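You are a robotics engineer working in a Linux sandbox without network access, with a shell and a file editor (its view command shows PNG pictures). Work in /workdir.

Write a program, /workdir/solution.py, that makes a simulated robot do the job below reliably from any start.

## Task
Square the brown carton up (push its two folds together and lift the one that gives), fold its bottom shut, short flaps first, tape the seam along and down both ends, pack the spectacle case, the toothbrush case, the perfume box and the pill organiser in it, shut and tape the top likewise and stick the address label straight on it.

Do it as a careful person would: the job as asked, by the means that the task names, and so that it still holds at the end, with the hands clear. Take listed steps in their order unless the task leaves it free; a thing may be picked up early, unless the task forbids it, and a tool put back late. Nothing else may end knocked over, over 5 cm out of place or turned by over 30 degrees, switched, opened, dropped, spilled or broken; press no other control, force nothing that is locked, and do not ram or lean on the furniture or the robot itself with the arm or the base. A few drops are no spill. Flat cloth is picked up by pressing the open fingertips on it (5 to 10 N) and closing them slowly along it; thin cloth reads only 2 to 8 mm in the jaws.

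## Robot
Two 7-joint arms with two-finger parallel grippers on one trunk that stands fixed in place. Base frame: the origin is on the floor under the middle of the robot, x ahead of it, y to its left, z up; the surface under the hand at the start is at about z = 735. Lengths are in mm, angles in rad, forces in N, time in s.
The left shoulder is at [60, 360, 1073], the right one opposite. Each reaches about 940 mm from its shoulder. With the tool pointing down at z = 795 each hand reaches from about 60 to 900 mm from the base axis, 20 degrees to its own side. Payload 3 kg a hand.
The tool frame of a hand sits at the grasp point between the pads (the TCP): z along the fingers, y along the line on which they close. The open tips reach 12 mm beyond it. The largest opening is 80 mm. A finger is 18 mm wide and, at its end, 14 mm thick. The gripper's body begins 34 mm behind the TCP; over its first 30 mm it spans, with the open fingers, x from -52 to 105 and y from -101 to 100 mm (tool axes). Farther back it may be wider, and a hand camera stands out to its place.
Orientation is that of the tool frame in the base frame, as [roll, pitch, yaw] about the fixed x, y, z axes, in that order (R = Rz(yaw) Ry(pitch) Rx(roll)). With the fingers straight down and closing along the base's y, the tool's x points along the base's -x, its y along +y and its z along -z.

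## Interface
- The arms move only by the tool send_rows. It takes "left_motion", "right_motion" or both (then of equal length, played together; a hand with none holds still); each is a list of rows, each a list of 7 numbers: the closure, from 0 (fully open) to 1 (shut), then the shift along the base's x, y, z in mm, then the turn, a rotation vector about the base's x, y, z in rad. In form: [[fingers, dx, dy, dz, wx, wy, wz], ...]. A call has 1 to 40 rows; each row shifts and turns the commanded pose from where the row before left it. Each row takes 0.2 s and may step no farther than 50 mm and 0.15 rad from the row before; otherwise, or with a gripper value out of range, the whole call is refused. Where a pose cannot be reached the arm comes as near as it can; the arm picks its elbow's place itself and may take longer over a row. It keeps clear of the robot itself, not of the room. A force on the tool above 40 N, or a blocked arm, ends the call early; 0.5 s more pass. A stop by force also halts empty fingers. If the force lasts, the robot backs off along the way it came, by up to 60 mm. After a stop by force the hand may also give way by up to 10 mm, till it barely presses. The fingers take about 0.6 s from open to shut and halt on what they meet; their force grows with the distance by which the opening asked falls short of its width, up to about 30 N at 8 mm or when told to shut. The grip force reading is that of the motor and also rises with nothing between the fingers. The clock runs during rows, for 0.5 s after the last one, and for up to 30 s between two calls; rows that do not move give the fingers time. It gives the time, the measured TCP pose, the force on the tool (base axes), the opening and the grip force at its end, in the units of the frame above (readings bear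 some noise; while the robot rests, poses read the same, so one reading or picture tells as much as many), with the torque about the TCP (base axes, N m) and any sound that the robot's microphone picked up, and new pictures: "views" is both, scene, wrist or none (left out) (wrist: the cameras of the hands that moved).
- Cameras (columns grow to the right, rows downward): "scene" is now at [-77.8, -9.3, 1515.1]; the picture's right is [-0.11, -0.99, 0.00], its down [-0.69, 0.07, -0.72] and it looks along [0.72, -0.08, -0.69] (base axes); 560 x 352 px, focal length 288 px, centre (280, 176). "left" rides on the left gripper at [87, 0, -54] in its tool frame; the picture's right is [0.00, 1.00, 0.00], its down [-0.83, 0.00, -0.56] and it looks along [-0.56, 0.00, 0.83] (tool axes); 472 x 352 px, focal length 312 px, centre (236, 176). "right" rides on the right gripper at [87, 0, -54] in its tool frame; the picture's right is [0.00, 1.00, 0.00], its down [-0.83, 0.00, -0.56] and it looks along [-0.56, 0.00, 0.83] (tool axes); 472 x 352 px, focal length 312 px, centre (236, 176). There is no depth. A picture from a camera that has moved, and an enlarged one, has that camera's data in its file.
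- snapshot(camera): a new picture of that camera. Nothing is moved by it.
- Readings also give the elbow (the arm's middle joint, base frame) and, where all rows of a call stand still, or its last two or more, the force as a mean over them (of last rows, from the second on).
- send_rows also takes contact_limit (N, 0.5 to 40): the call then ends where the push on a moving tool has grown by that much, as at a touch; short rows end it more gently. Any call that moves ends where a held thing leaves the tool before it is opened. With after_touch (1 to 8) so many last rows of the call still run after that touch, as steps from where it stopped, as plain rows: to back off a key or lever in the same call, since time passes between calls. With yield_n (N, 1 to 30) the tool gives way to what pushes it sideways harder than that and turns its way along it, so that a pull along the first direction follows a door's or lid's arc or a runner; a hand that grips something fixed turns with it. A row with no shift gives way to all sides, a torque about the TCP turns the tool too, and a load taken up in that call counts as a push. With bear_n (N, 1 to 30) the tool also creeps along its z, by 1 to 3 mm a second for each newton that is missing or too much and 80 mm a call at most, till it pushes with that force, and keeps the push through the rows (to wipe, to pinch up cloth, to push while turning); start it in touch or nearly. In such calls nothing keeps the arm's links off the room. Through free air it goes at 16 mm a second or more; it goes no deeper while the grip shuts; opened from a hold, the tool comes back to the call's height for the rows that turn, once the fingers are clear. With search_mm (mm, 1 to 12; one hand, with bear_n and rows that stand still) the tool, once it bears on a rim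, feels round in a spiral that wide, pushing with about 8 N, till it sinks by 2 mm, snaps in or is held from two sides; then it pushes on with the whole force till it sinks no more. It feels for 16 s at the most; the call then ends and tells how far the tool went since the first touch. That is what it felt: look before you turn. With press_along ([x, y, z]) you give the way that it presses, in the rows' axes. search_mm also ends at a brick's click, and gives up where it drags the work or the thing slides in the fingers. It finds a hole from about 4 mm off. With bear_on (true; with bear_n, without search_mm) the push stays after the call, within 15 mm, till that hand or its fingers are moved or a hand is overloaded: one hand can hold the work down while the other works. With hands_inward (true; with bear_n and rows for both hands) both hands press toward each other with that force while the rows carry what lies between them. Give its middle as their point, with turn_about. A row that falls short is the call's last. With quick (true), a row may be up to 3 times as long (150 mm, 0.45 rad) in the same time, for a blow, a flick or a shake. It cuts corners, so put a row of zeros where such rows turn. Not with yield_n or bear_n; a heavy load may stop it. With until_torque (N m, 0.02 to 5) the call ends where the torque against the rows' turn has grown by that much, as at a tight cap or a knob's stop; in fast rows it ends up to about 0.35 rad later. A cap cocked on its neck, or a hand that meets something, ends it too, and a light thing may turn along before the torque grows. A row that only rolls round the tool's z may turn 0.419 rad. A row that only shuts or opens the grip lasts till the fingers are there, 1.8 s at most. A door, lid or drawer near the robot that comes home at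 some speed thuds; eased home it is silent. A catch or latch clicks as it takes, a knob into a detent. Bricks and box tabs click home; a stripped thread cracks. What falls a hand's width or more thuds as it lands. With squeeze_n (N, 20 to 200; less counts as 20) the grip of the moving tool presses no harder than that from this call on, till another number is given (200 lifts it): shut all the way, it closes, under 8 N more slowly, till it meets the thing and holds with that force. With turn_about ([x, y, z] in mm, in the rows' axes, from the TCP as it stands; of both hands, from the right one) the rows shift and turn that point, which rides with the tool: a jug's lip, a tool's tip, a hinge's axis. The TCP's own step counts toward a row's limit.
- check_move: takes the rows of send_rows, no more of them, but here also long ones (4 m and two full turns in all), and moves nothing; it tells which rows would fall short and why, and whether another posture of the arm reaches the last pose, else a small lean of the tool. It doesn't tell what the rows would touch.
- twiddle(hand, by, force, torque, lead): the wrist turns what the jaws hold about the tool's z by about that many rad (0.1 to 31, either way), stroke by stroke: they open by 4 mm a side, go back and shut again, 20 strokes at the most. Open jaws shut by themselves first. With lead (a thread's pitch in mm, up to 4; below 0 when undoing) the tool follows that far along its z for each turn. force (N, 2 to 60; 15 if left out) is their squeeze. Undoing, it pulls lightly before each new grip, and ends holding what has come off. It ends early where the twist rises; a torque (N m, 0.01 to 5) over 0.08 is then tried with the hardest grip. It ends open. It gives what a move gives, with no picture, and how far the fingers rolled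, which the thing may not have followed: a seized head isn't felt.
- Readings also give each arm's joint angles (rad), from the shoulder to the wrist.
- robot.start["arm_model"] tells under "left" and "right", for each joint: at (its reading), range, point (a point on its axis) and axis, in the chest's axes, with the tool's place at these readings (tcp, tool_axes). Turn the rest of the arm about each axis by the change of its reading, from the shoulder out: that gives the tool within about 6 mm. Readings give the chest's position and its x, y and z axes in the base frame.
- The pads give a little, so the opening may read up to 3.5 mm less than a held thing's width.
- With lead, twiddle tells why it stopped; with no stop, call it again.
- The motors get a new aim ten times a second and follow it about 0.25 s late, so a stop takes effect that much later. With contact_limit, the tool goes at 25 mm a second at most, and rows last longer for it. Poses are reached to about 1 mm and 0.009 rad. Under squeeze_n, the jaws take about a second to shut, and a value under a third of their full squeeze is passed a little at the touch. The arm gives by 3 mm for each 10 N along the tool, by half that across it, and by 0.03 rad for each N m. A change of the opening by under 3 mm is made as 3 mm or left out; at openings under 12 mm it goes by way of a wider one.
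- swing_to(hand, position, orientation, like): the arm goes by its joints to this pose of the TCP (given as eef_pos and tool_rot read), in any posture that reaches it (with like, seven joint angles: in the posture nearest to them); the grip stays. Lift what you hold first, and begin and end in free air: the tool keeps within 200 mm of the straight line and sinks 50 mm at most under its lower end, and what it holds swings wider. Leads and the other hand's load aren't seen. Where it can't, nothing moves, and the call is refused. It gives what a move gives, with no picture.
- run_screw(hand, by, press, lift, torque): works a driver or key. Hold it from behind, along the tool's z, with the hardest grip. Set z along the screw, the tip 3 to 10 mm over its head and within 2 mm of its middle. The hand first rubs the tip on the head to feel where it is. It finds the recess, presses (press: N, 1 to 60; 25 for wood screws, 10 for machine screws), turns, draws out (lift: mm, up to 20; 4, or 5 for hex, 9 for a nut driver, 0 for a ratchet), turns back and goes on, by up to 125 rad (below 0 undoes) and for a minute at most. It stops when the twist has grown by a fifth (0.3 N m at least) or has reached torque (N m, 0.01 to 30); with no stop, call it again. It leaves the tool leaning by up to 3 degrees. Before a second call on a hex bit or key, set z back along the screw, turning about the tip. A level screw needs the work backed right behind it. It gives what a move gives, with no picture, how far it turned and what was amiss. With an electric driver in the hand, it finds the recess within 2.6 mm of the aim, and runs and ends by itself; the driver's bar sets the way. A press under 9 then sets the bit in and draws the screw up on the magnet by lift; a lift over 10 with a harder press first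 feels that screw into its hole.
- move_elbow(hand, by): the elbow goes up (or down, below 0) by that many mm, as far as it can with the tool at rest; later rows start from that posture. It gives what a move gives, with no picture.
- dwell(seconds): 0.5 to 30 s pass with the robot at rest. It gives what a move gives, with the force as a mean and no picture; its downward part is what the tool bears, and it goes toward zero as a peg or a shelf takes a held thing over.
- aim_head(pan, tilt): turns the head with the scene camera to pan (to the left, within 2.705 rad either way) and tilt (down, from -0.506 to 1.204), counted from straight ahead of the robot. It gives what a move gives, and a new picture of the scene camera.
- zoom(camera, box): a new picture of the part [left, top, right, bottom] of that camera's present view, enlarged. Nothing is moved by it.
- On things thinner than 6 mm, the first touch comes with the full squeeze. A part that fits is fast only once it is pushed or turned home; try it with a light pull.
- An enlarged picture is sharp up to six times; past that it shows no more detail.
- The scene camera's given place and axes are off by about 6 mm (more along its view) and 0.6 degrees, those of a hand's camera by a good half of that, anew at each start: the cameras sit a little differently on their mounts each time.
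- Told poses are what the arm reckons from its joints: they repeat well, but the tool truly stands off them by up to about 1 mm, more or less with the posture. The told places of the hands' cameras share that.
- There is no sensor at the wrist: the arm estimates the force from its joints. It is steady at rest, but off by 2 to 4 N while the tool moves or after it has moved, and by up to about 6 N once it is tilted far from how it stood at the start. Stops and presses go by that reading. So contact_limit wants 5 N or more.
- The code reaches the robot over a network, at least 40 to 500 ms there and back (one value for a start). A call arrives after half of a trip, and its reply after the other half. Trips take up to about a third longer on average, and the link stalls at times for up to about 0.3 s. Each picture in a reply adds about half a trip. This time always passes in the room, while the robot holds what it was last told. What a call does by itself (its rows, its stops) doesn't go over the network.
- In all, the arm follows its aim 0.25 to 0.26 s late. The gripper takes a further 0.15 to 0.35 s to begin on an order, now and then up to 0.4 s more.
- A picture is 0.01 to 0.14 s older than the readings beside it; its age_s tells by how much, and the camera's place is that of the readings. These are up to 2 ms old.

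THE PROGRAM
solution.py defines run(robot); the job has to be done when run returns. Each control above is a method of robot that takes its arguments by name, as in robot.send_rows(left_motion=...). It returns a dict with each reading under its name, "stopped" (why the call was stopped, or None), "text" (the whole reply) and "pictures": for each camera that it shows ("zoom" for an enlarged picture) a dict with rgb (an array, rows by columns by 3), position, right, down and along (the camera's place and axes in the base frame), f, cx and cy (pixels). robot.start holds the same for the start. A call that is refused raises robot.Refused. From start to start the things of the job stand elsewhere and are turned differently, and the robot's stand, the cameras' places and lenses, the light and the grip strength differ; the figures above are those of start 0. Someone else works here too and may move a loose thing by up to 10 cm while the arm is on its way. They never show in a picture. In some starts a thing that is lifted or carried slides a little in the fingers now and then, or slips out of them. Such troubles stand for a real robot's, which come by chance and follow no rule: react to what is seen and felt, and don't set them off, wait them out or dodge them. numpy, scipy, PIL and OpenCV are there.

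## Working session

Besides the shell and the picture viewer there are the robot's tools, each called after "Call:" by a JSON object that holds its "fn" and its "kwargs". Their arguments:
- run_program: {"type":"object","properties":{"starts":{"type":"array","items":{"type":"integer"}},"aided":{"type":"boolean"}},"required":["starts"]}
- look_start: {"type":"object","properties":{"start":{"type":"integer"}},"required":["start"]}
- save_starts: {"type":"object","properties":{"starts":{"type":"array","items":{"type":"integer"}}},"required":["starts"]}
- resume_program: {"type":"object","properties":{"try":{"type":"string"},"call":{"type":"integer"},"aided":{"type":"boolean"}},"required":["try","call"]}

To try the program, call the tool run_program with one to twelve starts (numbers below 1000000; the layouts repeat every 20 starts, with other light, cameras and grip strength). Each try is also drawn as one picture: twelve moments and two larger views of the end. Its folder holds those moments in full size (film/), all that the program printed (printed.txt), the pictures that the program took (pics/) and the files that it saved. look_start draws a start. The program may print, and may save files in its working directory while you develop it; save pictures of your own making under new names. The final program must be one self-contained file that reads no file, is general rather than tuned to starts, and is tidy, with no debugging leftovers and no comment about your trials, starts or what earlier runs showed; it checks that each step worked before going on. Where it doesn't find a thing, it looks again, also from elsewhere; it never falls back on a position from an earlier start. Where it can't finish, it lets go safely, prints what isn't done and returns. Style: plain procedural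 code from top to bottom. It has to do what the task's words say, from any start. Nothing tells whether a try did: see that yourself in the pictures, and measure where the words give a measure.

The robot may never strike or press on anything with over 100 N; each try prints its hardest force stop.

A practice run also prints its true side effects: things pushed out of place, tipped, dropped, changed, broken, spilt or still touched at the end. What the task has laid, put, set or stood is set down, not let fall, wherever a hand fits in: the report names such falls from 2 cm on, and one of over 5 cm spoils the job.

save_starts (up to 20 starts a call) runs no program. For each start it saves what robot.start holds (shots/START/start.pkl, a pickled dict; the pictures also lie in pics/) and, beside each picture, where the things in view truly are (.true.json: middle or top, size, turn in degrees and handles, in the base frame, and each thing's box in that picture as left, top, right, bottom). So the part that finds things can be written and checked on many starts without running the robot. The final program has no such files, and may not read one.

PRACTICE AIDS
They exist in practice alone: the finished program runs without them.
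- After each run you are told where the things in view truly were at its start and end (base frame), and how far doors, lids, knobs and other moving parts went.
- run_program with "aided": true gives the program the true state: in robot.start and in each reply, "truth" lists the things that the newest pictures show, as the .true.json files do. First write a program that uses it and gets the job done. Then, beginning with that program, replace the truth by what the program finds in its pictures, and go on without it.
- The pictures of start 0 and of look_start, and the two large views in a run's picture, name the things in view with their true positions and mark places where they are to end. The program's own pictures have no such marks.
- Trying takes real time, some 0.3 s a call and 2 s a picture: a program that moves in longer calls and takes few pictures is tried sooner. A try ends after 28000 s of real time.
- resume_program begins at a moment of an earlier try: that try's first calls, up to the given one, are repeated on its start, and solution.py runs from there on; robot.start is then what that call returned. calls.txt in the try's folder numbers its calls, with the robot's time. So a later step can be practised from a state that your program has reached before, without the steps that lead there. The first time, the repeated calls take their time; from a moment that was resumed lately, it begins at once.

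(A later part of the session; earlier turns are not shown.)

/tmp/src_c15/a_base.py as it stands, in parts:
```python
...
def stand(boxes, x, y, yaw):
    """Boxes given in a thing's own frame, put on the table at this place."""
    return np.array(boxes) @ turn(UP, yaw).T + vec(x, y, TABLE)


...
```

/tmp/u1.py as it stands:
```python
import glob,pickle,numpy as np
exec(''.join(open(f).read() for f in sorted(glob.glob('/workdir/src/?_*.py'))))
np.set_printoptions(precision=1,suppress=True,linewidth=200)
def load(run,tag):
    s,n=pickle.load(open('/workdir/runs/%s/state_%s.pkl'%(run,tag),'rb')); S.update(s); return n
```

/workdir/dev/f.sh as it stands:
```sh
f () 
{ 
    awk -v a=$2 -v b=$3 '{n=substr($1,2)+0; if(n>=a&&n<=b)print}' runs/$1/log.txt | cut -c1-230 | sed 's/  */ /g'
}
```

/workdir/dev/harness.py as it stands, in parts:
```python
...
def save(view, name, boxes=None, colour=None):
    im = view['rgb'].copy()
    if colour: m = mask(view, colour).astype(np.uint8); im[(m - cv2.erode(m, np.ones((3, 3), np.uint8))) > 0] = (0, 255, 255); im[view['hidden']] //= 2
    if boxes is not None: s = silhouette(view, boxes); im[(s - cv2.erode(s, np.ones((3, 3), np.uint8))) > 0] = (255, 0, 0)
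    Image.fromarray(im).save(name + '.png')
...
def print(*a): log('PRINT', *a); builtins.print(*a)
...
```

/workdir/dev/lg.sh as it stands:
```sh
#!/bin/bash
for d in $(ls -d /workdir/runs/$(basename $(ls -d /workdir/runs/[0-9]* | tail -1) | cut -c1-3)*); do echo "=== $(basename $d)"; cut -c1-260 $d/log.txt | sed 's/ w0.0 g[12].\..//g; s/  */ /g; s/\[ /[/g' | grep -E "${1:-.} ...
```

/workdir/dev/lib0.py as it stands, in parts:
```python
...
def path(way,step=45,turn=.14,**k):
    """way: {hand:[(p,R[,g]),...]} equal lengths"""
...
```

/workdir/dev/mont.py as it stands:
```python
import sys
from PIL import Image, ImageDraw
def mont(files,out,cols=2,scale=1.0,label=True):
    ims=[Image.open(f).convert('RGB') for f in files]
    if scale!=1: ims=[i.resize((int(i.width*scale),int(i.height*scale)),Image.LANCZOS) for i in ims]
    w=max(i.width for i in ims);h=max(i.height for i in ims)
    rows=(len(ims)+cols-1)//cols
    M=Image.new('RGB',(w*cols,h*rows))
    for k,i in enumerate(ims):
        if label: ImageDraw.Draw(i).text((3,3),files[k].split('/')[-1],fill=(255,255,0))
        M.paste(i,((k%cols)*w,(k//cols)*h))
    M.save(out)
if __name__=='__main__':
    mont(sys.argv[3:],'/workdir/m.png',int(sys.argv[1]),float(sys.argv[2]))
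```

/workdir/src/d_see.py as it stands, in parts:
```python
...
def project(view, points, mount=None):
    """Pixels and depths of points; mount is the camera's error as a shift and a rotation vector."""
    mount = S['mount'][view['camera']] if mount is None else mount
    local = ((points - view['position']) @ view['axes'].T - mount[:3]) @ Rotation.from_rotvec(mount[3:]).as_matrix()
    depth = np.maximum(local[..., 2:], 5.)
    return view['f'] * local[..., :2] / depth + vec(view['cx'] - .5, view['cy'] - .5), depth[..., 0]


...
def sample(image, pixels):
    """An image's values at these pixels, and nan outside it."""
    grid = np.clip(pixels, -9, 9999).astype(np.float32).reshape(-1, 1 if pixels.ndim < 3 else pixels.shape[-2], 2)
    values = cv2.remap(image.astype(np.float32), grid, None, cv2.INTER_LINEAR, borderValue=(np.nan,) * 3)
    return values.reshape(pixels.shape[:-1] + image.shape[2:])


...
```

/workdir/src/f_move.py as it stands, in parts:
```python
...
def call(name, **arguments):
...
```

Call:
{"fn": "run_program", "kwargs": {"starts": [69,70,73,74,75,76,78,79], "aided": true}}

```text
start 69: the program ran to its end; ended at 508 s after 214 calls; force stops 1, the hardest at 40 N; side effects: none; picture: runs/121_start69/film.png
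truly, at the start (base frame, mm): spectacle case middle [595.0, 297.0, 752.0], turned -89.0 degrees; brown carton inside top [692.0, 53.0, 823.0], turned -90.0 degrees; toothbrush case middle [692.0, -372.0, 748.0], turned -92.0 degrees; perfume box middle [735.0, 301.0, 753.0], turned 102.0 degrees; pill organiser middle [617.0, -357.0, 746.0], turned -93.0 degrees; address label middle [837.0, 313.0, 810.0], turned -90.0 degrees; brown carton back bottom flap middle [643.0, -117.0, 747.0], turned to 0.0 degrees (shut 90.0, open 0.0); brown carton back wall middle [737.0, -117.0, 747.0], turned to 178.0 degrees (shut 90.0, open 0.0); brown carton back top flap middle [831.0, -117.0, 747.0], turned to 0.0 degrees (shut 90.0, open 0.0); brown carton front bottom flap middle [643.0, 53.0, 737.0], turned to 0.0 degrees (shut 90.0, open 0.0); brown carton left bottom flap middle [647.0, 88.0, 744.0], turned to 0.0 degrees (shut 90.0, open 0.0); brown carton left wall middle [737.0, 88.0, 744.0], turned to 2.0 degrees (shut 90.0, open 0.0); red tape gun middle [846.0, -396.0, 764.0], turned -80.0 degrees; brown carton front top flap middle [831.0, 53.0, 737.0], turned to 0.0 degrees (shut 90.0, open 0.0)
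truly, at the end (base frame, mm): brown carton middle [749.0, -54.0, 787.0], turned -121.0 degrees; spectacle case middle [595.0, 297.0, 752.0], turned -89.0 degrees; toothbrush case middle [692.0, -372.0, 748.0], turned -92.0 degrees; perfume box middle [735.0, 301.0, 753.0], turned 102.0 degrees; pill organiser middle [617.0, -357.0, 746.0], turned -93.0 degrees; address label middle [837.0, 313.0, 810.0], turned -90.0 degrees
truly, parts that move: brown carton back bottom flap turns from 90 (shut) to 0 (open) degrees: 0 at the start, -0.3 to 90.3 on the way, 90.2 at the end; brown carton back wall turns from 90 (shut) to 0 (open) degrees: 178 at the start, 50.5 to 178 on the way, 90.2 at the end; brown carton back top flap turns from 90 (shut) to 0 (open) degrees: 0 at the start, -0.2 to 2.9 on the way, 0.9 at the end; brown carton front bottom flap turns from 90 (shut) to 0 (open) degrees: 0 at the start, -1.5 to 90.3 on the way, 90.2 at the end; brown carton left bottom flap turns from 90 (shut) to 0 (open) degrees: 0 at the start, 0 to 98.7 on the way, 89.9 at the end; brown carton left wall turns from 90 (shut) to 0 (open) degrees: 2 at the start, 2 to 129.5 on the way, 89.8 at the end; brown carton front top flap turns from 90 (shut) to 0 (open) degrees: 0 at the start, 0 to 1.9 on the way, 0.2 at the end; brown carton left top flap turns from 90 (shut) to 0 (open) degrees: 0 at the start, 0 to 0 on the way, -0 at the end
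Trying again, because a move was stopped: stopped in row 6 (right hand): the held thing left the tool; the commanded pose is now the measured one
Trying again, because a move was stopped: stopped in row 3 (left hand): the force on the tool passed its limit at 40 N (the readings are from after the stop); the commanded pose is now the measured one

start 70: the program ran to its end; ended at 1262 s after 551 calls; force stops 0; side effects: none; picture: runs/121_start70/film.png
truly, at the start (base frame, mm): brown carton middle [691.0, -17.0, 737.0], turned -85.0 degrees; spectacle case middle [685.0, 354.0, 752.0], turned 160.0 degrees; brown carton inside top [647.0, -21.0, 823.0], turned -85.0 degrees; toothbrush case middle [740.0, -427.0, 748.0], turned -84.0 degrees; perfume box middle [740.0, 189.0, 753.0], turned 49.0 degrees; pill organiser middle [671.0, -442.0, 746.0], turned -92.0 degrees; address label middle [901.0, 306.0, 810.0], turned -96.0 degrees; brown carton back bottom flap middle [611.0, -194.0, 747.0], turned to 0.0 degrees (shut 90.0, open 0.0); brown carton left bottom flap middle [598.0, 10.0, 744.0], turned to 0.0 degrees (shut 90.0, open 0.0); brown carton front bottom flap middle [597.0, -25.0, 737.0], turned to 0.0 degrees (shut 90.0, open 0.0); brown carton back wall middle [705.0, -187.0, 747.0], turned to 178.0 degrees (shut 90.0, open 0.0); brown carton left wall middle [688.0, 18.0, 744.0], turned to 2.0 degrees (shut 90.0, open 0.0); brown carton left top flap middle [778.0, 25.0, 744.0], turned to 0.0 degrees (shut 90.0, open 0.0); brown carton back top flap middle [798.0, -179.0, 747.0], turned to 0.0 degrees (shut 90.0, open 0.0)
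truly, at the end (base frame, mm): brown carton middle [760.0, -31.0, 787.0], turned -54.0 degrees; address label middle [653.0, -107.0, 840.0], turned -144.0 degrees
truly, parts that move: brown carton back bottom flap turns from 90 (shut) to 0 (open) degrees: 0 at the start, -0.8 to 90.3 on the way, 90 at the end; brown carton left bottom flap turns from 90 (shut) to 0 (open) degrees: 0 at the start, 0 to 97.2 on the way, 89.7 at the end; brown carton front bottom flap turns from 90 (shut) to 0 (open) degrees: 0 at the start, -1.3 to 90.3 on the way, 90 at the end; brown carton back wall turns from 90 (shut) to 0 (open) degrees: 178 at the start, 50.5 to 178 on the way, 90.3 at the end; brown carton left wall turns from 90 (shut) to 0 (open) degrees: 2 at the start, 2 to 129.5 on the way, 89.7 at the end; brown carton left top flap turns from 90 (shut) to 0 (open) degrees: 0 at the start, 0 to 95.6 on the way, 89.9 at the end; brown carton back top flap turns from 90 (shut) to 0 (open) degrees: 0 at the start, -70 to 90.3 on the way, 90.2 at the end; brown carton front top flap turns from 90 (shut) to 0 (open) degrees: 0 at the start, -69.4 to 90.3 on the way, 90.2 at the end
Trying again, because a move was stopped: stopped in row 5 (left hand): the held thing left the tool; the commanded pose is now the measured one

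start 73: the program ran to its end; ended at 1195 s after 523 calls; force stops 0; side effects: none; picture: runs/121_start73/film.png
truly, at the start (base frame, mm): brown carton middle [737.0, -147.0, 737.0], turned -90.0 degrees; spectacle case middle [622.0, 113.0, 752.0], turned -88.0 degrees; brown carton inside top [692.0, -147.0, 823.0], turned -90.0 degrees; toothbrush case middle [694.0, -624.0, 748.0], turned -83.0 degrees; perfume box middle [723.0, 136.0, 753.0], turned 121.0 degrees; pill organiser middle [632.0, -601.0, 746.0], turned 93.0 degrees; address label middle [837.0, 113.0, 810.0], turned -90.0 degrees; brown carton back bottom flap middle [643.0, -317.0, 747.0], turned to 0.0 degrees (shut 90.0, open 0.0); brown carton left bottom flap middle [647.0, -112.0, 744.0], turned to 0.0 degrees (shut 90.0, open 0.0); brown carton front bottom flap middle [643.0, -147.0, 737.0], turned to 0.0 degrees (shut 90.0, open 0.0); brown carton back wall middle [737.0, -317.0, 747.0], turned to 178.0 degrees (shut 90.0, open 0.0); brown carton left wall middle [737.0, -112.0, 744.0], turned to 2.0 degrees (shut 90.0, open 0.0)
truly, at the end (base frame, mm): brown carton middle [749.0, -46.0, 787.0], turned -53.0 degrees; address label middle [643.0, -124.0, 840.0], turned -143.0 degrees
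truly, parts that move: brown carton back bottom flap turns from 90 (shut) to 0 (open) degrees: 0 at the start, -1.2 to 90.3 on the way, 90 at the end; brown carton left bottom flap turns from 90 (shut) to 0 (open) degrees: 0 at the start, 0 to 98.4 on the way, 89.7 at the end; brown carton front bottom flap turns from 90 (shut) to 0 (open) degrees: 0 at the start, -0.6 to 90.3 on the way, 90 at the end; brown carton back wall turns from 90 (shut) to 0 (open) degrees: 178 at the start, 51.2 to 178 on the way, 90.1 at the end; brown carton left wall turns from 90 (shut) to 0 (open) degrees: 2 at the start, 2 to 128.8 on the way, 89.9 at the end; brown carton left top flap turns from 90 (shut) to 0 (open) degrees: 0 at the start, 0 to 96 on the way, 89.9 at the end; brown carton front top flap turns from 90 (shut) to 0 (open) degrees: 0 at the start, -70 to 90.3 on the way, 90.1 at the end; brown carton right bottom flap turns from 90 (shut) to 0 (open) degrees: -0 at the start, -0 to 93.1 on the way, 89.7 at the end
Trying again, because the fingers missed the perfume box

start 74: the program ran to its end; ended at 980 s after 507 calls; force stops 0; side effects: none; picture: runs/121_start74/film.png
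truly, at the start (base frame, mm): brown carton middle [713.0, -28.0, 737.0], turned -93.0 degrees; spectacle case middle [615.0, 276.0, 752.0], turned 95.0 degrees; brown carton inside top [668.0, -26.0, 823.0], turned -93.0 degrees; toothbrush case middle [673.0, -465.0, 748.0], turned -82.0 degrees; perfume box middle [703.0, 228.0, 753.0], turned -72.0 degrees; pill organiser middle [591.0, -396.0, 746.0], turned 77.0 degrees; address label middle [814.0, 200.0, 810.0], turned -93.0 degrees; brown carton back bottom flap middle [611.0, -193.0, 747.0], turned to 0.0 degrees (shut 90.0, open 0.0); brown carton back wall middle [705.0, -197.0, 747.0], turned to 178.0 degrees (shut 90.0, open 0.0); brown carton back top flap middle [798.0, -202.0, 747.0], turned to 0.0 degrees (shut 90.0, open 0.0); brown carton front bottom flap middle [619.0, -23.0, 737.0], turned to 0.0 degrees (shut 90.0, open 0.0); brown carton left bottom flap middle [625.0, 12.0, 744.0], turned to 0.0 degrees (shut 90.0, open 0.0); brown carton left wall middle [714.0, 7.0, 744.0], turned to 2.0 degrees (shut 90.0, open 0.0); brown carton front top flap middle [806.0, -32.0, 737.0], turned to 0.0 degrees (shut 90.0, open 0.0); brown carton left top flap middle [804.0, 3.0, 744.0], turned to 0.0 degrees (shut 90.0, open 0.0)
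truly, at the end (base frame, mm): brown carton middle [728.0, -45.0, 787.0], turned -53.0 degrees; address label middle [622.0, -122.0, 840.0], turned -143.0 degrees
truly, parts that move: brown carton back bottom flap turns from 90 (shut) to 0 (open) degrees: 0 at the start, -0.1 to 90.3 on the way, 90 at the end; brown carton back wall turns from 90 (shut) to 0 (open) degrees: 178 at the start, 60.8 to 178 on the way, 90.1 at the end; brown carton back top flap turns from 90 (shut) to 0 (open) degrees: 0 at the start, -71.6 to 90.3 on the way, 90.2 at the end; brown carton front bottom flap turns from 90 (shut) to 0 (open) degrees: 0 at the start, -1.5 to 90.3 on the way, 90 at the end; brown carton left bottom flap turns from 90 (shut) to 0 (open) degrees: 0 at the start, 0 to 98.1 on the way, 89.7 at the end; brown carton left wall turns from 90 (shut) to 0 (open) degrees: 2 at the start, 2 to 119.2 on the way, 89.9 at the end; brown carton front top flap turns from 90 (shut) to 0 (open) degrees: 0 at the start, -70.3 to 90.3 on the way, 90.2 at the end; brown carton left top flap turns from 90 (shut) to 0 (open) degrees: 0 at the start, 0 to 95 on the way, 89.9 at the end

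start 75: the program ran to its end; ended at 1600 s after 738 calls; force stops 0; side effects: none; picture: runs/121_start75/film.png
truly, at the start (base frame, mm): brown carton middle [744.0, -39.0, 737.0], turned -85.0 degrees; spectacle case middle [770.0, 271.0, 752.0], turned 172.0 degrees; brown carton inside top [699.0, -43.0, 823.0], turned -85.0 degrees; toothbrush case middle [809.0, -458.0, 748.0], turned -89.0 degrees; perfume box middle [840.0, 164.0, 753.0], turned 66.0 degrees; pill organiser middle [714.0, -547.0, 746.0], turned -65.0 degrees; address label middle [947.0, 223.0, 810.0], turned -72.0 degrees; brown carton back bottom flap middle [665.0, -216.0, 747.0], turned to 0.0 degrees (shut 90.0, open 0.0); brown carton right bottom flap middle [672.0, -251.0, 740.0], turned to -0.0 degrees (shut 90.0, open 0.0); brown carton front bottom flap middle [650.0, -47.0, 737.0], turned to 0.0 degrees (shut 90.0, open 0.0); brown carton left bottom flap middle [651.0, -12.0, 744.0], turned to 0.0 degrees (shut 90.0, open 0.0); brown carton back wall middle [759.0, -208.0, 747.0], turned to 178.0 degrees (shut 90.0, open 0.0); brown carton left wall middle [741.0, -4.0, 744.0], turned to 2.0 degrees (shut 90.0, open 0.0); brown carton left top flap middle [830.0, 4.0, 744.0], turned to 0.0 degrees (shut 90.0, open 0.0); brown carton back top flap middle [852.0, -200.0, 747.0], turned to 0.0 degrees (shut 90.0, open 0.0); brown carton front top flap middle [837.0, -31.0, 737.0], turned to 0.0 degrees (shut 90.0, open 0.0)
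truly, at the end (base frame, mm): brown carton middle [792.0, 1.0, 787.0], turned -49.0 degrees; address label middle [693.0, -85.0, 840.0], turned -139.0 degrees
truly, parts that move: brown carton back bottom flap turns from 90 (shut) to 0 (open) degrees: 0 at the start, -0.8 to 90.3 on the way, 90 at the end; brown carton right bottom flap turns from 90 (shut) to 0 (open) degrees: -0 at the start, -0 to 92.7 on the way, 89.7 at the end; brown carton front bottom flap turns from 90 (shut) to 0 (open) degrees: 0 at the start, -0.8 to 90.3 on the way, 90 at the end; brown carton left bottom flap turns from 90 (shut) to 0 (open) degrees: 0 at the start, 0 to 98.5 on the way, 89.7 at the end; brown carton back wall turns from 90 (shut) to 0 (open) degrees: 178 at the start, 50.8 to 178 on the way, 90.4 at the end; brown carton left wall turns from 90 (shut) to 0 (open) degrees: 2 at the start, 2 to 129.2 on the way, 89.6 at the end; brown carton left top flap turns from 90 (shut) to 0 (open) degrees: 0 at the start, -0.1 to 94.3 on the way, 89.9 at the end; brown carton back top flap turns from 90 (shut) to 0 (open) degrees: 0 at the start, -70 to 90.3 on the way, 90.2 at the end

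start 76: the program ran to its end; ended at 999 s after 486 calls; force stops 0; side effects: none; picture: runs/121_start76/film.png
truly, at the start (base frame, mm): brown carton middle [737.0, 53.0, 737.0], turned -90.0 degrees; spectacle case middle [622.0, 313.0, 752.0], turned -88.0 degrees; brown carton inside top [692.0, 53.0, 823.0], turned -90.0 degrees; toothbrush case middle [692.0, -372.0, 748.0], turned -92.0 degrees; perfume box middle [729.0, 304.0, 753.0], turned 129.0 degrees; pill organiser middle [603.0, -428.0, 746.0], turned 126.0 degrees; address label middle [837.0, 313.0, 810.0], turned -90.0 degrees; brown carton back bottom flap middle [643.0, -117.0, 747.0], turned to 0.0 degrees (shut 90.0, open 0.0); brown carton back wall middle [737.0, -117.0, 747.0], turned to 178.0 degrees (shut 90.0, open 0.0); label feeder middle [863.0, 313.0, 772.0], turned -90.0 degrees; brown carton left bottom flap middle [647.0, 88.0, 744.0], turned to 0.0 degrees (shut 90.0, open 0.0); brown carton front bottom flap middle [643.0, 53.0, 737.0], turned to 0.0 degrees (shut 90.0, open 0.0); brown carton left wall middle [737.0, 88.0, 744.0], turned to 2.0 degrees (shut 90.0, open 0.0); brown carton back top flap middle [831.0, -117.0, 747.0], turned to 0.0 degrees (shut 90.0, open 0.0)
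truly, at the end (base frame, mm): brown carton middle [752.0, 31.0, 787.0], turned -50.0 degrees; address label middle [653.0, -57.0, 840.0], turned -140.0 degrees
truly, parts that move: brown carton back bottom flap turns from 90 (shut) to 0 (open) degrees: 0 at the start, -0.5 to 90.3 on the way, 90 at the end; brown carton back wall turns from 90 (shut) to 0 (open) degrees: 178 at the start, 50.8 to 178 on the way, 90.1 at the end; brown carton left bottom flap turns from 90 (shut) to 0 (open) degrees: 0 at the start, 0 to 98.4 on the way, 89.7 at the end; brown carton front bottom flap turns from 90 (shut) to 0 (open) degrees: 0 at the start, -1.5 to 90.3 on the way, 90 at the end; brown carton left wall turns from 90 (shut) to 0 (open) degrees: 2 at the start, 2 to 129.2 on the way, 89.9 at the end; brown carton back top flap turns from 90 (shut) to 0 (open) degrees: 0 at the start, -70.6 to 90.3 on the way, 90.2 at the end; brown carton left top flap turns from 90 (shut) to 0 (open) degrees: 0 at the start, -0.1 to 96 on the way, 89.9 at the end; brown carton front top flap turns from 90 (shut) to 0 (open) degrees: 0 at the start, -70.1 to 90.3 on the way, 90.2 at the end

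start 78: the program ran to its end; ended at 1121 s after 524 calls; force stops 0; side effects: none; picture: runs/121_start78/film.png
truly, at the start (base frame, mm): brown carton middle [684.0, 21.0, 737.0], turned -76.0 degrees; spectacle case middle [659.0, 221.0, 752.0], turned -175.0 degrees; brown carton inside top [640.0, 10.0, 823.0], turned -76.0 degrees; toothbrush case middle [705.0, -421.0, 748.0], turned 69.0 degrees; perfume box middle [638.0, 381.0, 753.0], turned 96.0 degrees; pill organiser middle [597.0, -389.0, 746.0], turned -77.0 degrees; address label middle [840.0, 323.0, 810.0], turned -104.0 degrees; brown carton back bottom flap middle [635.0, -167.0, 747.0], turned to 0.0 degrees (shut 90.0, open 0.0); brown carton back wall middle [726.0, -143.0, 747.0], turned to 178.0 degrees (shut 90.0, open 0.0); brown carton back top flap middle [817.0, -120.0, 747.0], turned to 0.0 degrees (shut 90.0, open 0.0); brown carton front bottom flap middle [593.0, -2.0, 737.0], turned to 0.0 degrees (shut 90.0, open 0.0); brown carton left bottom flap middle [588.0, 33.0, 744.0], turned to 0.0 degrees (shut 90.0, open 0.0); red tape gun middle [866.0, -427.0, 764.0], turned -102.0 degrees; brown carton left wall middle [675.0, 55.0, 744.0], turned to 2.0 degrees (shut 90.0, open 0.0); brown carton front top flap middle [775.0, 44.0, 737.0], turned to 0.0 degrees (shut 90.0, open 0.0); brown carton left top flap middle [762.0, 77.0, 744.0], turned to 0.0 degrees (shut 90.0, open 0.0)
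truly, at the end (base frame, mm): brown carton middle [753.0, 19.0, 787.0], turned -50.0 degrees; address label middle [653.0, -68.0, 840.0], turned -140.0 degrees
truly, parts that move: brown carton back bottom flap turns from 90 (shut) to 0 (open) degrees: 0 at the start, -1.2 to 90.3 on the way, 90 at the end; brown carton back wall turns from 90 (shut) to 0 (open) degrees: 178 at the start, 50.4 to 178 on the way, 90.1 at the end; brown carton back top flap turns from 90 (shut) to 0 (open) degrees: 0 at the start, -71.3 to 90.3 on the way, 90.2 at the end; brown carton front bottom flap turns from 90 (shut) to 0 (open) degrees: 0 at the start, -1.4 to 90.3 on the way, 90 at the end; brown carton left bottom flap turns from 90 (shut) to 0 (open) degrees: 0 at the start, 0 to 97.8 on the way, 89.7 at the end; brown carton left wall turns from 90 (shut) to 0 (open) degrees: 2 at the start, 2 to 129.6 on the way, 89.9 at the end; brown carton front top flap turns from 90 (shut) to 0 (open) degrees: 0 at the start, -70.7 to 90.3 on the way, 90.2 at the end; brown carton left top flap turns from 90 (shut) to 0 (open) degrees: 0 at the start, 0 to 95.1 on the way, 89.9 at the end

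start 79: the program ran to its end; ended at 1377 s after 684 calls; force stops 0; side effects: none; picture: runs/121_start79/film.png
truly, at the start (base frame, mm): brown carton middle [722.0, -76.0, 737.0], turned -96.0 degrees; spectacle case middle [617.0, 146.0, 752.0], turned -92.0 degrees; brown carton inside top [678.0, -71.0, 823.0], turned -96.0 degrees; toothbrush case middle [732.0, -461.0, 748.0], turned -107.0 degrees; perfume box middle [752.0, 290.0, 753.0], turned -64.0 degrees; pill organiser middle [619.0, -421.0, 746.0], turned 76.0 degrees; address label middle [878.0, 208.0, 810.0], turned -106.0 degrees; brown carton back bottom flap middle [612.0, -235.0, 747.0], turned to 0.0 degrees (shut 90.0, open 0.0); brown carton back wall middle [705.0, -245.0, 747.0], turned to 178.0 degrees (shut 90.0, open 0.0); brown carton left bottom flap middle [637.0, -32.0, 744.0], turned to 0.0 degrees (shut 90.0, open 0.0); brown carton front bottom flap middle [629.0, -66.0, 737.0], turned to 0.0 degrees (shut 90.0, open 0.0); brown carton left wall middle [726.0, -41.0, 744.0], turned to 2.0 degrees (shut 90.0, open 0.0); brown carton back top flap middle [799.0, -254.0, 747.0], turned to 0.0 degrees (shut 90.0, open 0.0); brown carton left top flap middle [815.0, -50.0, 744.0], turned to 0.0 degrees (shut 90.0, open 0.0); label feeder middle [903.0, 201.0, 772.0], turned -106.0 degrees; brown carton front top flap middle [816.0, -85.0, 737.0], turned to 0.0 degrees (shut 90.0, open 0.0)
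truly, at the end (base frame, mm): brown carton middle [777.0, -2.0, 787.0], turned -63.0 degrees; address label middle [878.0, 208.0, 810.0], turned -106.0 degrees
truly, parts that move: brown carton back bottom flap turns from 90 (shut) to 0 (open) degrees: 0 at the start, 0 to 90.3 on the way, 90 at the end; brown carton back wall turns from 90 (shut) to 0 (open) degrees: 178 at the start, 50.5 to 178 on the way, 90.1 at the end; brown carton left bottom flap turns from 90 (shut) to 0 (open) degrees: 0 at the start, 0 to 98.5 on the way, 89.7 at the end; brown carton front bottom flap turns from 90 (shut) to 0 (open) degrees: 0 at the start, -1.5 to 90.3 on the way, 90 at the end; brown carton left wall turns from 90 (shut) to 0 (open) degrees: 2 at the start, 2 to 129.5 on the way, 89.9 at the end; brown carton back top flap turns from 90 (shut) to 0 (open) degrees: 0 at the start, -71 to 90.3 on the way, 38.2 at the end; brown carton left top flap turns from 90 (shut) to 0 (open) degrees: 0 at the start, 0 to 94.6 on the way, 86.1 at the end; brown carton front top flap turns from 90 (shut) to 0 (open) degrees: 0 at the start, -70.3 to 90.3 on the way, 36.8 at the end
Trying again, because a move was stopped: stopped in row 5 (right hand): the held thing left the tool; the commanded pose is now the measured one
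Trying again, because a swing was stopped: stopped (right hand): the held thing left the tool; the commanded pose is now the measured one
Trying again, because the tape gun is not to be seen
Trying again, because the tape gun is not to be seen
```

```bash
cd /workdir; dev/lg.sh 'FAIL|PRINT|taped F|heard|mark 17|thud|WALL|ON SIDE|MISS' | cut -c1-190; . dev/f.sh; f 121_start69 190 214; grep -n "mark 13" runs/121_start79/log.txt
```

```text
=== 121_start69
[96] MISS right [0.9 1.5 9.8] F [2.3, 0.4, 16.4] [0.41, 0.614, 0.194, 1.524, -0.127, 1.009, -1.618]
[119] PRINT Trying again, because a move was stopped: stopped in row 6 (right hand): the held thing left the tool; the commanded pose is now the measured one
[154] MISS left [-1.5 -0.3 -9.6] F [-1.3, -1.9, -2.0] [-0.276, 0.529, 0.787, 1.855, 0.045, 0.754, -1.264]
[204] PRINT Trying again, because a move was stopped: stopped in row 3 (left hand): the force on the tool passed its limit at 40 N (the readings are from after the stop); the commanded pose 
[214] FAILED RuntimeError('out of the reach of the left arm') [('attempt', 958), ('turn_over', 1675), ('enter', 898)]
=== 121_start70
[113] MISS right [1.5 1.6 9.5] F [-0.7, 0.4, 16.6] [0.166, 0.627, 0.398, 1.55, -0.271, 1.005, -1.618]
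[171] MISS left [-0.7 -0.4 -9.4] F [1.6, -1.6, -0.4] [-0.066, 0.646, 0.668, 1.632, 0.007, 0.812, -1.19]
[267] PRINT Trying again, because a move was stopped: stopped in row 5 (left hand): the held thing left the tool; the commanded pose is now the measured one
[373] MISS right [2.4 0.9 8.8] F [0.0, 0.6, 14.9] [0.424, 0.654, 0.082, 1.681, -0.068, 0.799, -1.655]
[551] == mark 17 t=1259
=== 121_start73
[113] MISS right [1.5 2.2 9.1] F [-1.4, -0.1, 15.0] [0.01, 0.56, 0.541, 1.7, -0.34, 0.97, -1.581]
[157] MISS left [-1.5 -0.9 -10.8] F [1.2, -0.1, -1.8] [0.079, 0.576, 0.536, 1.686, 0.133, 0.764, -1.216]
[252] PRINT Trying again, because the fingers missed the perfume box
[359] MISS right [2.7 1.8 9.3] F [-0.8, 1.3, 13.8] [0.473, 0.611, 0.014, 1.756, -0.01, 0.768, -1.703]
[523] == mark 17 t=1192
=== 121_start74
[122] MISS right [1.8 1.9 10.3] F [1.5, -0.5, 16.0] [0.003, 0.555, 0.548, 1.709, -0.342, 0.965, -1.578]
[166] MISS left [-0.7 -0.5 -9.7] F [0.1, -0.9, -1.8] [0.058, 0.576, 0.559, 1.691, 0.124, 0.768, -1.218]
[177] MISS left [-0.7 -0.5 -9. ] F [0.4, 0.0, -0.6] [-0.154, 0.932, 0.721, 1.154, 0.223, 1.328, -1.775]
[390] MISS left [-0.4 0.9 -9.4] F [0.5, -1.4, -0.9] [0.176, 0.646, 0.443, 1.765, 0.222, 0.651, -1.414]
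[507] == mark 17 t=979
=== 121_start75
[113] MISS right [1.9 1.8 10.2] F [0.7, 0.0, 13.9] [0.405, 0.77, 0.169, 1.255, -0.129, 1.117, -1.669]
[185] MISS left [-0.9 -0.7 -9.7] F [-0.1, 1.3, -1.5] [-0.429, 0.918, 1.1, 1.585, -0.483, 0.929, -1.009]
[437] MISS left [-1.3 0.4 -9.3] F [0.7, 2.8, -1.7] [-0.22, 0.941, 0.867, 1.58, -0.377, 0.763, -1.079]
[476] taped False [81, 83, 80, 81, 81, 78, 81, 79, 77, 78, 78, 78, 81, 76, 75, 76, 75, 77, 75, 74, 74, 74, 76, 62, 62, 60, 66, 3, 0, -2, 46]
[488] MISS right [3.6 0.3 11.2] F [4.2, 0.2, 12.7] [-0.173, 1.237, 0.122, 0.897, -0.71, 1.005, -1.422]
[489] MISS right [3.5 -0.1 10.7] F [-0.3, -1.2, -1.9] [-0.171, 1.239, 0.12, 0.89, -0.707, 1.011, -1.426]
[490] MISS right [3.8 -0.2 11. ] F [-0.6, -1.1, -1.6] [-0.171, 1.241, 0.12, 0.89, -0.707, 1.011, -1.426]
[529] MISS left [-1.5 0.1 -10. ] F [-0.6, 2.0, -0.9] [-0.223, 0.937, 0.867, 1.587, -0.377, 0.757, -1.08]
[543] MISS left [0.5 0.1 -9.1] F [0.7, 0.8, 0.0] [-0.122, 1.361, 1.005, 0.693, -0.211, 1.504, -1.759]
[568] taped False [81, 82, 79, 82, 81, 81, 80, 78, 80, 77, 78, 78, 77, 78, 77, 79, 75, 74, 74, 74, 74, 74, 74, 59, 64, 60, 63, 1, -1, 0, 46]
[619] MISS left [-1.1 0. -10.3] F [-1.1, 1.0, -1.3] [-0.22, 0.948, 0.871, 1.573, -0.384, 0.768, -1.077]
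[633] MISS left [-1.9 -0.7 -9.9] F [0.6, 1.5, 0.1] [-0.108, 1.374, 1.011, 0.661, -0.216, 1.52, -1.759]
[738] == mark 17 t=1598
=== 121_start76
[97] MISS right [1.1 1. 10.8] F [1.0, -0.2, 17.4] [0.41, 0.606, 0.194, 1.536, -0.129, 1.002, -1.62]
[326] MISS right [1.8 1.9 9.1] F [1.2, 2.9, 15.0] [0.492, 0.721, 0.096, 1.566, -0.084, 0.846, -1.634]
[370] MISS left [-0.9 0.3 -9.4] F [-0.5, 0.4, 0.5] [-0.162, 0.695, 0.691, 1.82, -0.017, 0.651, -1.326]
[486] == mark 17 t=997
=== 121_start78
[97] MISS right [0.4 1.3 9.9] F [1.3, 0.6, 15.3] [0.351, 0.595, 0.25, 1.564, -0.166, 0.995, -1.613]
[154] MISS left [-0.3 -0.1 -9.1] F [-0.8, -0.4, -1.9] [-0.283, 0.592, 0.834, 1.805, -0.042, 0.771, -1.216]
[407] MISS left [-0.7 0.1 -9.6] F [-0.6, -1.9, -2.4] [0.037, 0.637, 0.49, 1.798, 0.199, 0.649, -1.428]
[419] MISS left [-0.4 0.1 -9.6] F [-1.8, -3.2, -2.8] [-0.182, 1.004, 0.644, 1.197, 0.227, 1.302, -1.939]
[524] == mark 17 t=1120
=== 121_start79
[113] MISS right [2.7 1.4 9.9] F [-0.7, -0.8, 16.6] [0.012, 0.557, 0.538, 1.703, -0.337, 0.96, -1.592]
[215] taped False [80, 80, 82, 79, 80, 79, 79, 78, 78, 78, 76, 76, 76, 75, 74, 74, 73, 72, 74, 72, 74, 73, 74, 60, 56, 55, 50, 19, 19, 22, 0]
[269] MISS left [-0.8 0.3 -10.2] F [0.1, -0.4, 0.4] [0.059, 0.56, 0.546, 1.71, 0.147, 0.759, -1.236]
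[411] PRINT Trying again, because a move was stopped: stopped in row 5 (right hand): the held thing left the tool; the commanded pose is now the measured one
[516] send_rows heard: rip | stopped in row 14 (right hand): touch
[520] PRINT Trying again, because a swing was stopped: stopped (right hand): the held thing left the tool; the commanded pose is now the measured one
[568] PRINT Trying again, because the tape gun is not to be seen
[604] PRINT Trying again, because the tape gun is not to be seen
[684] FAILED RuntimeError('the tape gun is not to be seen') [('attempt', 958), ('tape', 1636), ('attempt', 958), ('roll_strip', 1586), ('take_gun', 1534), ('slide_gun', 1498), ('approach', 1
[191] taped True 0.23
[191] == mark 6 t=451
[191] ## turn the carton over
[192] carton [686.6 -6.5 134.1 92.8 90. 84.7 90. 0.9] err [-1.8 0.2 0.1] [0.87] 
[197] carton [686.3 -6.5 134. 91.4 90. 84.2 90. 1. ] err [-2.1 0.3 0. ] [0.87] ba=90.3 fr=90.2 le=90 ri=90
[204] send_rows stopped in row 3 (left hand): the force on the tool passed its limit at 40 N (the readings are from after the stop); the commanded pose is now the measured one
[204] PRINT Trying again, because a move was stopped: stopped in row 3 (left hand): the force on the tool passed its limit at 40 N (the readings are from after the stop); the commanded pose is now the measured one
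[214] carton [673.5 -10.1 57.8 92.7 88.6 86.5 90. -2.2] err [-1.1 -0.7 -1.2] [0.39, 0.79] 
[214] FAILED RuntimeError('out of the reach of the left arm') [('attempt', 958), ('turn_over', 1675), ('enter', 898)]
[214] l p[ 434.1 359.4 1329.6] F[ 1.5 -0.1 -1.8] w35.9 g0.0 r p[ 433.4 -360.3 1329.7] F[0.1 1.1 0.3] w36.1 g0.0 2.98 times; it has an f, cx and cy of its own
113:[483] == mark 13 t=989
```

```bash
cd /workdir && . dev/f.sh; f 121_start79 483 570 | cut -c1-200; f 121_start79 160 215 | cut -c1-170; f 121_start75 415 476 | cut -c1-170; dev/lg.sh 'taped T' | tr '\n' ' '; ls runs/121_start75/pics | awk -F_ '$1>460 && $1<478' | tr '\n' ' '; ls runs/121_start79/pics | awk -F_ '($1>205 && $1<217) || ($1>505 && $1<545)' | tr '\n' ' '
```

```text
[483] carton [685. -98.9 126. 92.6 90. 90. 90. 1.3] err [-1.8 0.1 0. ] [0.9] ba=90.3 fr=90.3 le=90 ri=90
[483] == mark 13 t=989
[483] ## tape the top
[487] tape gun ('right',) [ 867.3 -425.6 -95.9] err [ 0.3 -0.6 0.1] [0.88, 0.88, 0.38, 0.38, 0.24, 0.24] None [-6.5 6.2 0.6] -0.0 0
[491] hub 51143 0.026 true tcp [55.3 -0.1 4.8] dir [92.7 17.5 1.4] grip 21.3 F [-0.5, -0.4, 3.9]
[497] tape gun ('right',) [ 836.1 -425.9 -95.8] err [0.1 0.1 0.2] [0.9, 0.91, 0.42, 0.42, 0.29, 0.29] None [-2.5 8.9 1.1] -0.3 0
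[498] tape gun [ 835.5 -427.5 -96.1] err [-0.5 -1.5 -0.1] [0.8, 0.8, 0.49, 0.49, 0.51, 0.51] None [] 0.0 0
[502] tape gun ('right',) [ 835.8 -426. -95.9] err [-0.2 -0. 0.1] [0.88, 0.88, 0.44, 0.44, 0.27, 0.27] None [ 1.7 -2.8 -7.5] -0.1 0
[506] hub 54017 0.055 true tcp [57. 0.1 3.3] dir [92.7 17.3 -0. ] grip 21.1 F [-3.1, 0.2, 3.7]
[515] hub 51504 0.047 true tcp [57.3 -0. 2.3] dir [93.4 17.3 -1.6] grip 20.6 F [1.2, -1.0, -2.3]
[516] send_rows heard: rip | stopped in row 14 (right hand): touch
[518] hub 17457 0.876 grip 14.4 F [0.2, -1.2, 2.1]
[520] swing_to stopped (right hand): the held thing left the tool; the commanded pose is now the measured one
[520] PRINT Trying again, because a swing was stopped: stopped (right hand): the held thing left the tool; the commanded pose is now the measured one
[540] tape gun [1021.6 -575.3 142. ] err [ 163.6 -266.3 6. ] [0.0, 0.0, 0.23, 0.26, 0.35, 0.35, 0.0, 0.0, 0.23, 0.25, 0.36, 0.36, 0.0, 0.0, 0.24, 0.29, 0.34, 0.34, 0.2, 0.22, 0.48, 0.52, 0.32, 0.32] o
[544] tape gun ('right',) [ 956.2 -538.4 126.8] err [-0.8 -0.4 -0.2] [0.24, 0.24, 0.15, 0.17, 0.55, 0.55] standing [ 4. -1.9 1.6] 4.0 90
[568] PRINT Trying again, because the tape gun is not to be seen
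[160] hub 52565 0.044 true tcp [58.9 0.4 2.4] dir [93.5 17.3 -1.9] grip 20.4 F [0.1, -0.8, -2.5]
[165] press 12.7 in 5 width 22.0 22.0 F [4.0, -4.4, 0.9]
[174] press 14.0 in 7 width 22.0 22.3 F [1.9, -0.1, 6.1]
[187] press 21.9 in 7 width 22.0 23.5 F [-2.2, 2.8, -0.2]
[191] hub 51480 0.070 true tcp [56.5 0.3 4.5] dir [93.5 17.3 2.1] grip 20.8 F [0.8, 1.2, -1.2]
[203] tape gun ('right',) [ 865.8 -421.8 -95.7] err [-0.2 0.2 -0.7] [0.81, 0.81, 0.31, 0.31, 0.26, 0.26] None [-1.2 -2.2 4.4] 0.2 0
[206] carton [687.1 -80.2 134.1 88.3 90. 84. 90. 1.4] err [-1.3 0.5 0.1] [0.84] 
[215] taped False [80, 80, 82, 79, 80, 79, 79, 78, 78, 78, 76, 76, 76, 75, 74, 74, 73, 72, 74, 72, 74, 73, 74, 60, 56, 55, 50, 19, 19, 22, 0]
[423] hub 49129 0.043 true tcp [56.6 1.3 2.8] dir [93.5 17.8 -2.6] grip 22.4 F [2.6, 2.1, -6.7]
[425] hub 48965 0.046 true tcp [56.5 0.7 2.5] dir [93.5 17.7 -4. ] grip 22.4 F [4.0, 2.1, -6.5]
[429] press 10.8 in 4 width 22.1 22.1 F [5.3, -0.7, -4.6]
[435] press 10.4 in 4 width 22.1 22.1 F [4.3, 2.3, 0.1]
[437] MISS left [-1.3 0.4 -9.3] F [0.7, 2.8, -1.7] [-0.22, 0.941, 0.867, 1.58, -0.377, 0.763, -1.079]
[448] press 19.7 in 7 width 22.1 23.5 F [-1.0, 5.4, -7.3]
[452] hub 47145 0.081 true tcp [54.1 0.1 4.7] dir [94. 16.9 0.7] grip 21.7 F [2.2, 2.6, -5.4]
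[464] tape gun ('right',) [ 915.8 -458.6 -85. ] err [ 1.8 1.4 -1. ] [0.76, 0.76, 0.32, 0.25, 0.24, 0.22] None [-1.8 -4.2 7.3] -3.7 0
[467] carton [723.7 -57.3 130.7 88.3 90. 87.5 90. 0.9] err [-1.8 -0.4 -0.3] [0.89] 
[476] taped False [81, 83, 80, 81, 81, 78, 81, 79, 77, 78, 78, 78, 81, 76, 75, 76, 75, 77, 75, 74, 74, 74, 76, 62, 62, 60, 66, 3, 0, -2, 46]
=== 121_start69 [191] taped True 0.23 === 121_start70 [207] taped True [84, 83, 84, 83, 82, 81, 81, 79, 80, 79, 79, 79, 78, 78, 78, 78, 78, 79, 78, 78, 78, 77, 78, 60, 60, 60, 59, 23, 19, 19, 26] [468] taped True 0.48 === 121_start73 [194] taped True 0.31 [443] taped True 0.37 === 121_start74 [202] taped True 0.25 [427] taped True 0.47 === 121_start75 [224] taped True 0.31 [658] taped True 0.51 === 121_start76 [179] taped True 0.29 [406] taped True 0.36 === 121_start78 [190] taped True 0.24 [444] taped True 0.36 === 121_start79 [309] taped True [79, 79, 77, 79, 79, 79, 77, 76, 77, 78, 76, 76, 75, 76, 75, 76, 74, 73, 72, 73, 74, 74, 74, 54, 54, 54, 56, 19, 18, 21, 23] 463_right.json 463_right.png 473_right.json 473_right.png 475_right.json 475_right.png 508_zoom.json 508_zoom.png 526_zoom.json 526_zoom.png 533_zoom.json 533_zoom.png 537_zoom.json 537_zoom.png 538_right.json 538_right.png 542_right.json 542_right.png 
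```

```bash
cd /workdir && ls runs/121_start79/pics | grep png | tr '\n' ' ' | cut -c1-1500; echo; ls runs/121_start75/pics | grep png | awk -F_ '$1>440 && $1<480' | tr '\n' ' '; sed -n '510,522p' runs/121_start79/calls.txt; sed -n '470,477p' runs/121_start75/calls.txt
```

```text
000_left.png 000_right.png 000_scene.png 003_scene.png 004_scene.png 005_zoom.png 010_left.png 012_left.png 015_left.png 021_right.png 023_right.png 026_right.png 028_zoom.png 029_scene.png 030_zoom.png 031_scene.png 032_zoom.png 033_scene.png 034_zoom.png 035_scene.png 036_zoom.png 037_scene.png 038_zoom.png 039_scene.png 040_zoom.png 041_zoom.png 045_zoom.png 046_right.png 060_zoom.png 061_right.png 069_zoom.png 070_left.png 071_right.png 093_zoom.png 094_zoom.png 100_zoom.png 105_zoom.png 106_zoom.png 110_zoom.png 118_zoom.png 124_zoom.png 144_zoom.png 151_zoom.png 155_zoom.png 156_right.png 161_right.png 166_zoom.png 167_right.png 168_zoom.png 172_zoom.png 173_right.png 178_right.png 188_right.png 190_right.png 224_right.png 236_zoom.png 237_right.png 240_zoom.png 241_zoom.png 244_left.png 249_right.png 257_zoom.png 258_right.png 262_right.png 267_zoom.png 268_right.png 269_zoom.png 273_zoom.png 274_right.png 276_zoom.png 277_right.png 281_right.png 291_right.png 293_right.png 324_right.png 337_zoom.png 338_right.png 341_zoom.png 342_zoom.png 346_left.png 350_right.png 352_zoom.png 357_zoom.png 369_zoom.png 370_zoom.png 375_zoom.png 381_zoom.png 382_zoom.png 385_zoom.png 386_left.png 402_left.png 404_zoom.png 407_zoom.png 408_left.png 425_left.png 427_zoom.png 430_zoom.png 431_right.png 448_right.png 450_zoom.png 453_zoom.png 454_right.png 464_zoom.png 467_right.png 470_zoom.png 473_zoom.png 474_right.png 490_right.png 492_zoom.png 496_zoom.png 503_zoom.png 508_zoom.png 5

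443_right.png 449_zoom.png 450_right.png 451_zoom.png 454_zoom.png 455_right.png 458_zoom.png 459_right.png 463_right.png 473_right.png 475_right.png 510 1042.8 s swing_to
511 1044.6 s swing_to
512 1046.4 s swing_to
513 1047.3 s send_rows
514 1049.6 s send_rows
515 1049.8 s snapshot
516 1053.5 s send_rows
517 1054.8 s send_rows
518 1055.0 s snapshot
519 1057.1 s swing_to
520 1058.5 s swing_to
521 1059.8 s send_rows
522 1061.7 s send_rows
470 1033.8 s send_rows
471 1034.1 s snapshot
472 1036.6 s swing_to
473 1040.8 s swing_to
474 1042.3 s send_rows
475 1042.7 s snapshot
476 1047.0 s swing_to
477 1050.4 s swing_to
```

```bash
cd /workdir && cat > dev/pc.py <<'EOF'
"""pc.py RUN call... -> picture files of these calls"""
import sys,glob,os
d='/workdir/runs/'+sys.argv[1]
calls=[int(l.split()[0]) for l in open(d+'/calls.txt') if l.split() and l.split()[-1] in('snapshot','zoom','aim_head')]
pics=sorted([p for p in glob.glob(d+'/pics/*.png') if not os.path.basename(p).startswith('000')],key=lambda p:int(os.path.basename(p).split('_')[0]))
m=dict(zip(calls,pics))
print(*[m[min(m,key=lambda c:abs(c-int(a)))] for a in sys.argv[2:]])
EOF
P="$(python3 dev/pc.py 121_start75 475 567 657) $(python3 dev/pc.py 121_start79 214 308 515 518 526 544)"; echo $P; python3 dev/mont.py 3 .85 $P
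```

```text
/workdir/runs/121_start75/pics/527_right.png /workdir/runs/121_start75/pics/622_right.png /workdir/runs/121_start75/pics/715_right.png /workdir/runs/121_start79/pics/249_right.png /workdir/runs/121_start79/pics/350_right.png /workdir/runs/121_start79/pics/567_right.png /workdir/runs/121_start79/pics/570_right.png /workdir/runs/121_start79/pics/577_zoom.png /workdir/runs/121_start79/pics/596_right.png
```

View /workdir/m.png

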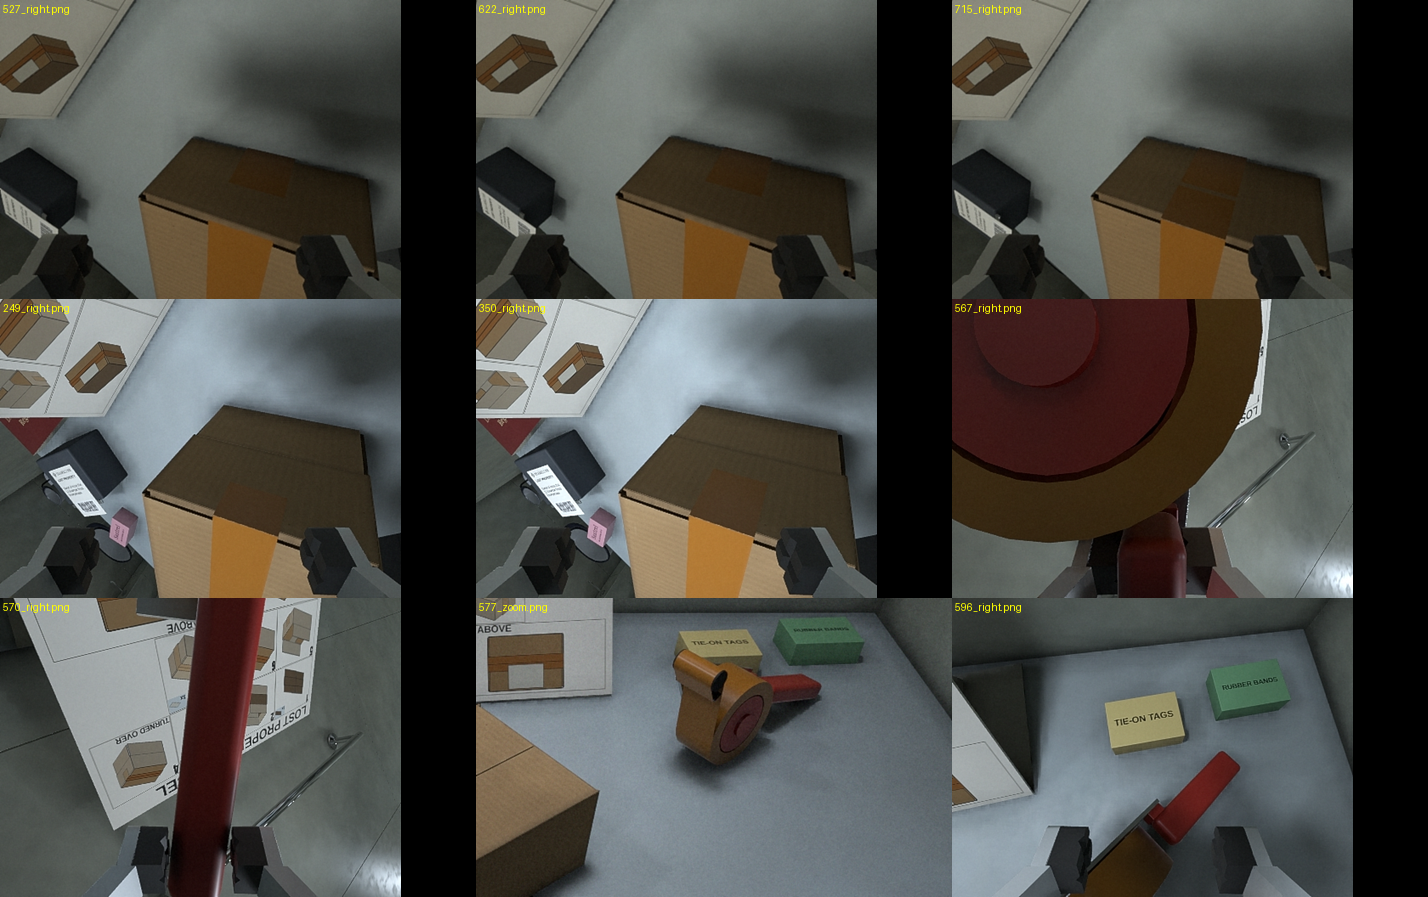

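```bash
cd /workdir && cat > /tmp/t.py <<'EOF'
exec(open('/tmp/u1.py').read())
import json,subprocess
from PIL import Image
def pic(run,call,cam='scene'):
    f=subprocess.check_output(['python3','dev/pc.py',run,str(call)]).decode().strip(); j=json.load(open(f[:-3]+'json'))
    return f,j
load('120_start71','d1')
f,j=pic('120_start71',122); print(f,j)
v=dict(camera='scene',rgb=np.array(Image.open(f))[...,:3],position=vec(*j['position']),axes=np.array([j[k] for k in('right','down','along')]),f=j['f'],cx=j['cx'],cy=j['cy'])
xs,zs=np.arange(-90,260,.4),np.arange(180,-10,-.4)
X,Z=np.meshgrid(xs,zs)
P=stand(np.stack([X,0*X-28,Z],-1),941,-193,-97)
im=np.nan_to_num(sample(v['rgb'],project(v,P)[0])).astype(np.uint8)
im=np.clip(im*1.6,0,255).astype(np.uint8)
for x in range(-50,260,50): im[:,int((x+90)/.4)]=(0,255,0)
for z in range(0,180,50): im[int((180-z)/.4)]=(0,255,0)
Image.fromarray(im).save('m.png')
EOF
python3 /tmp/t.py
```

```text
/workdir/runs/120_start71/pics/145_zoom.png {'position': [-75.4, 0.1, 1518.6], 'right': [0.0011, -1.0, 0.0], 'down': [-0.6593, -0.0007, -0.7519], 'along': [0.7519, 0.0008, -0.6593], 'f': 818.9, 'cx': 45.3, 'cy': 193.4, 'age_s': 0.113}
```

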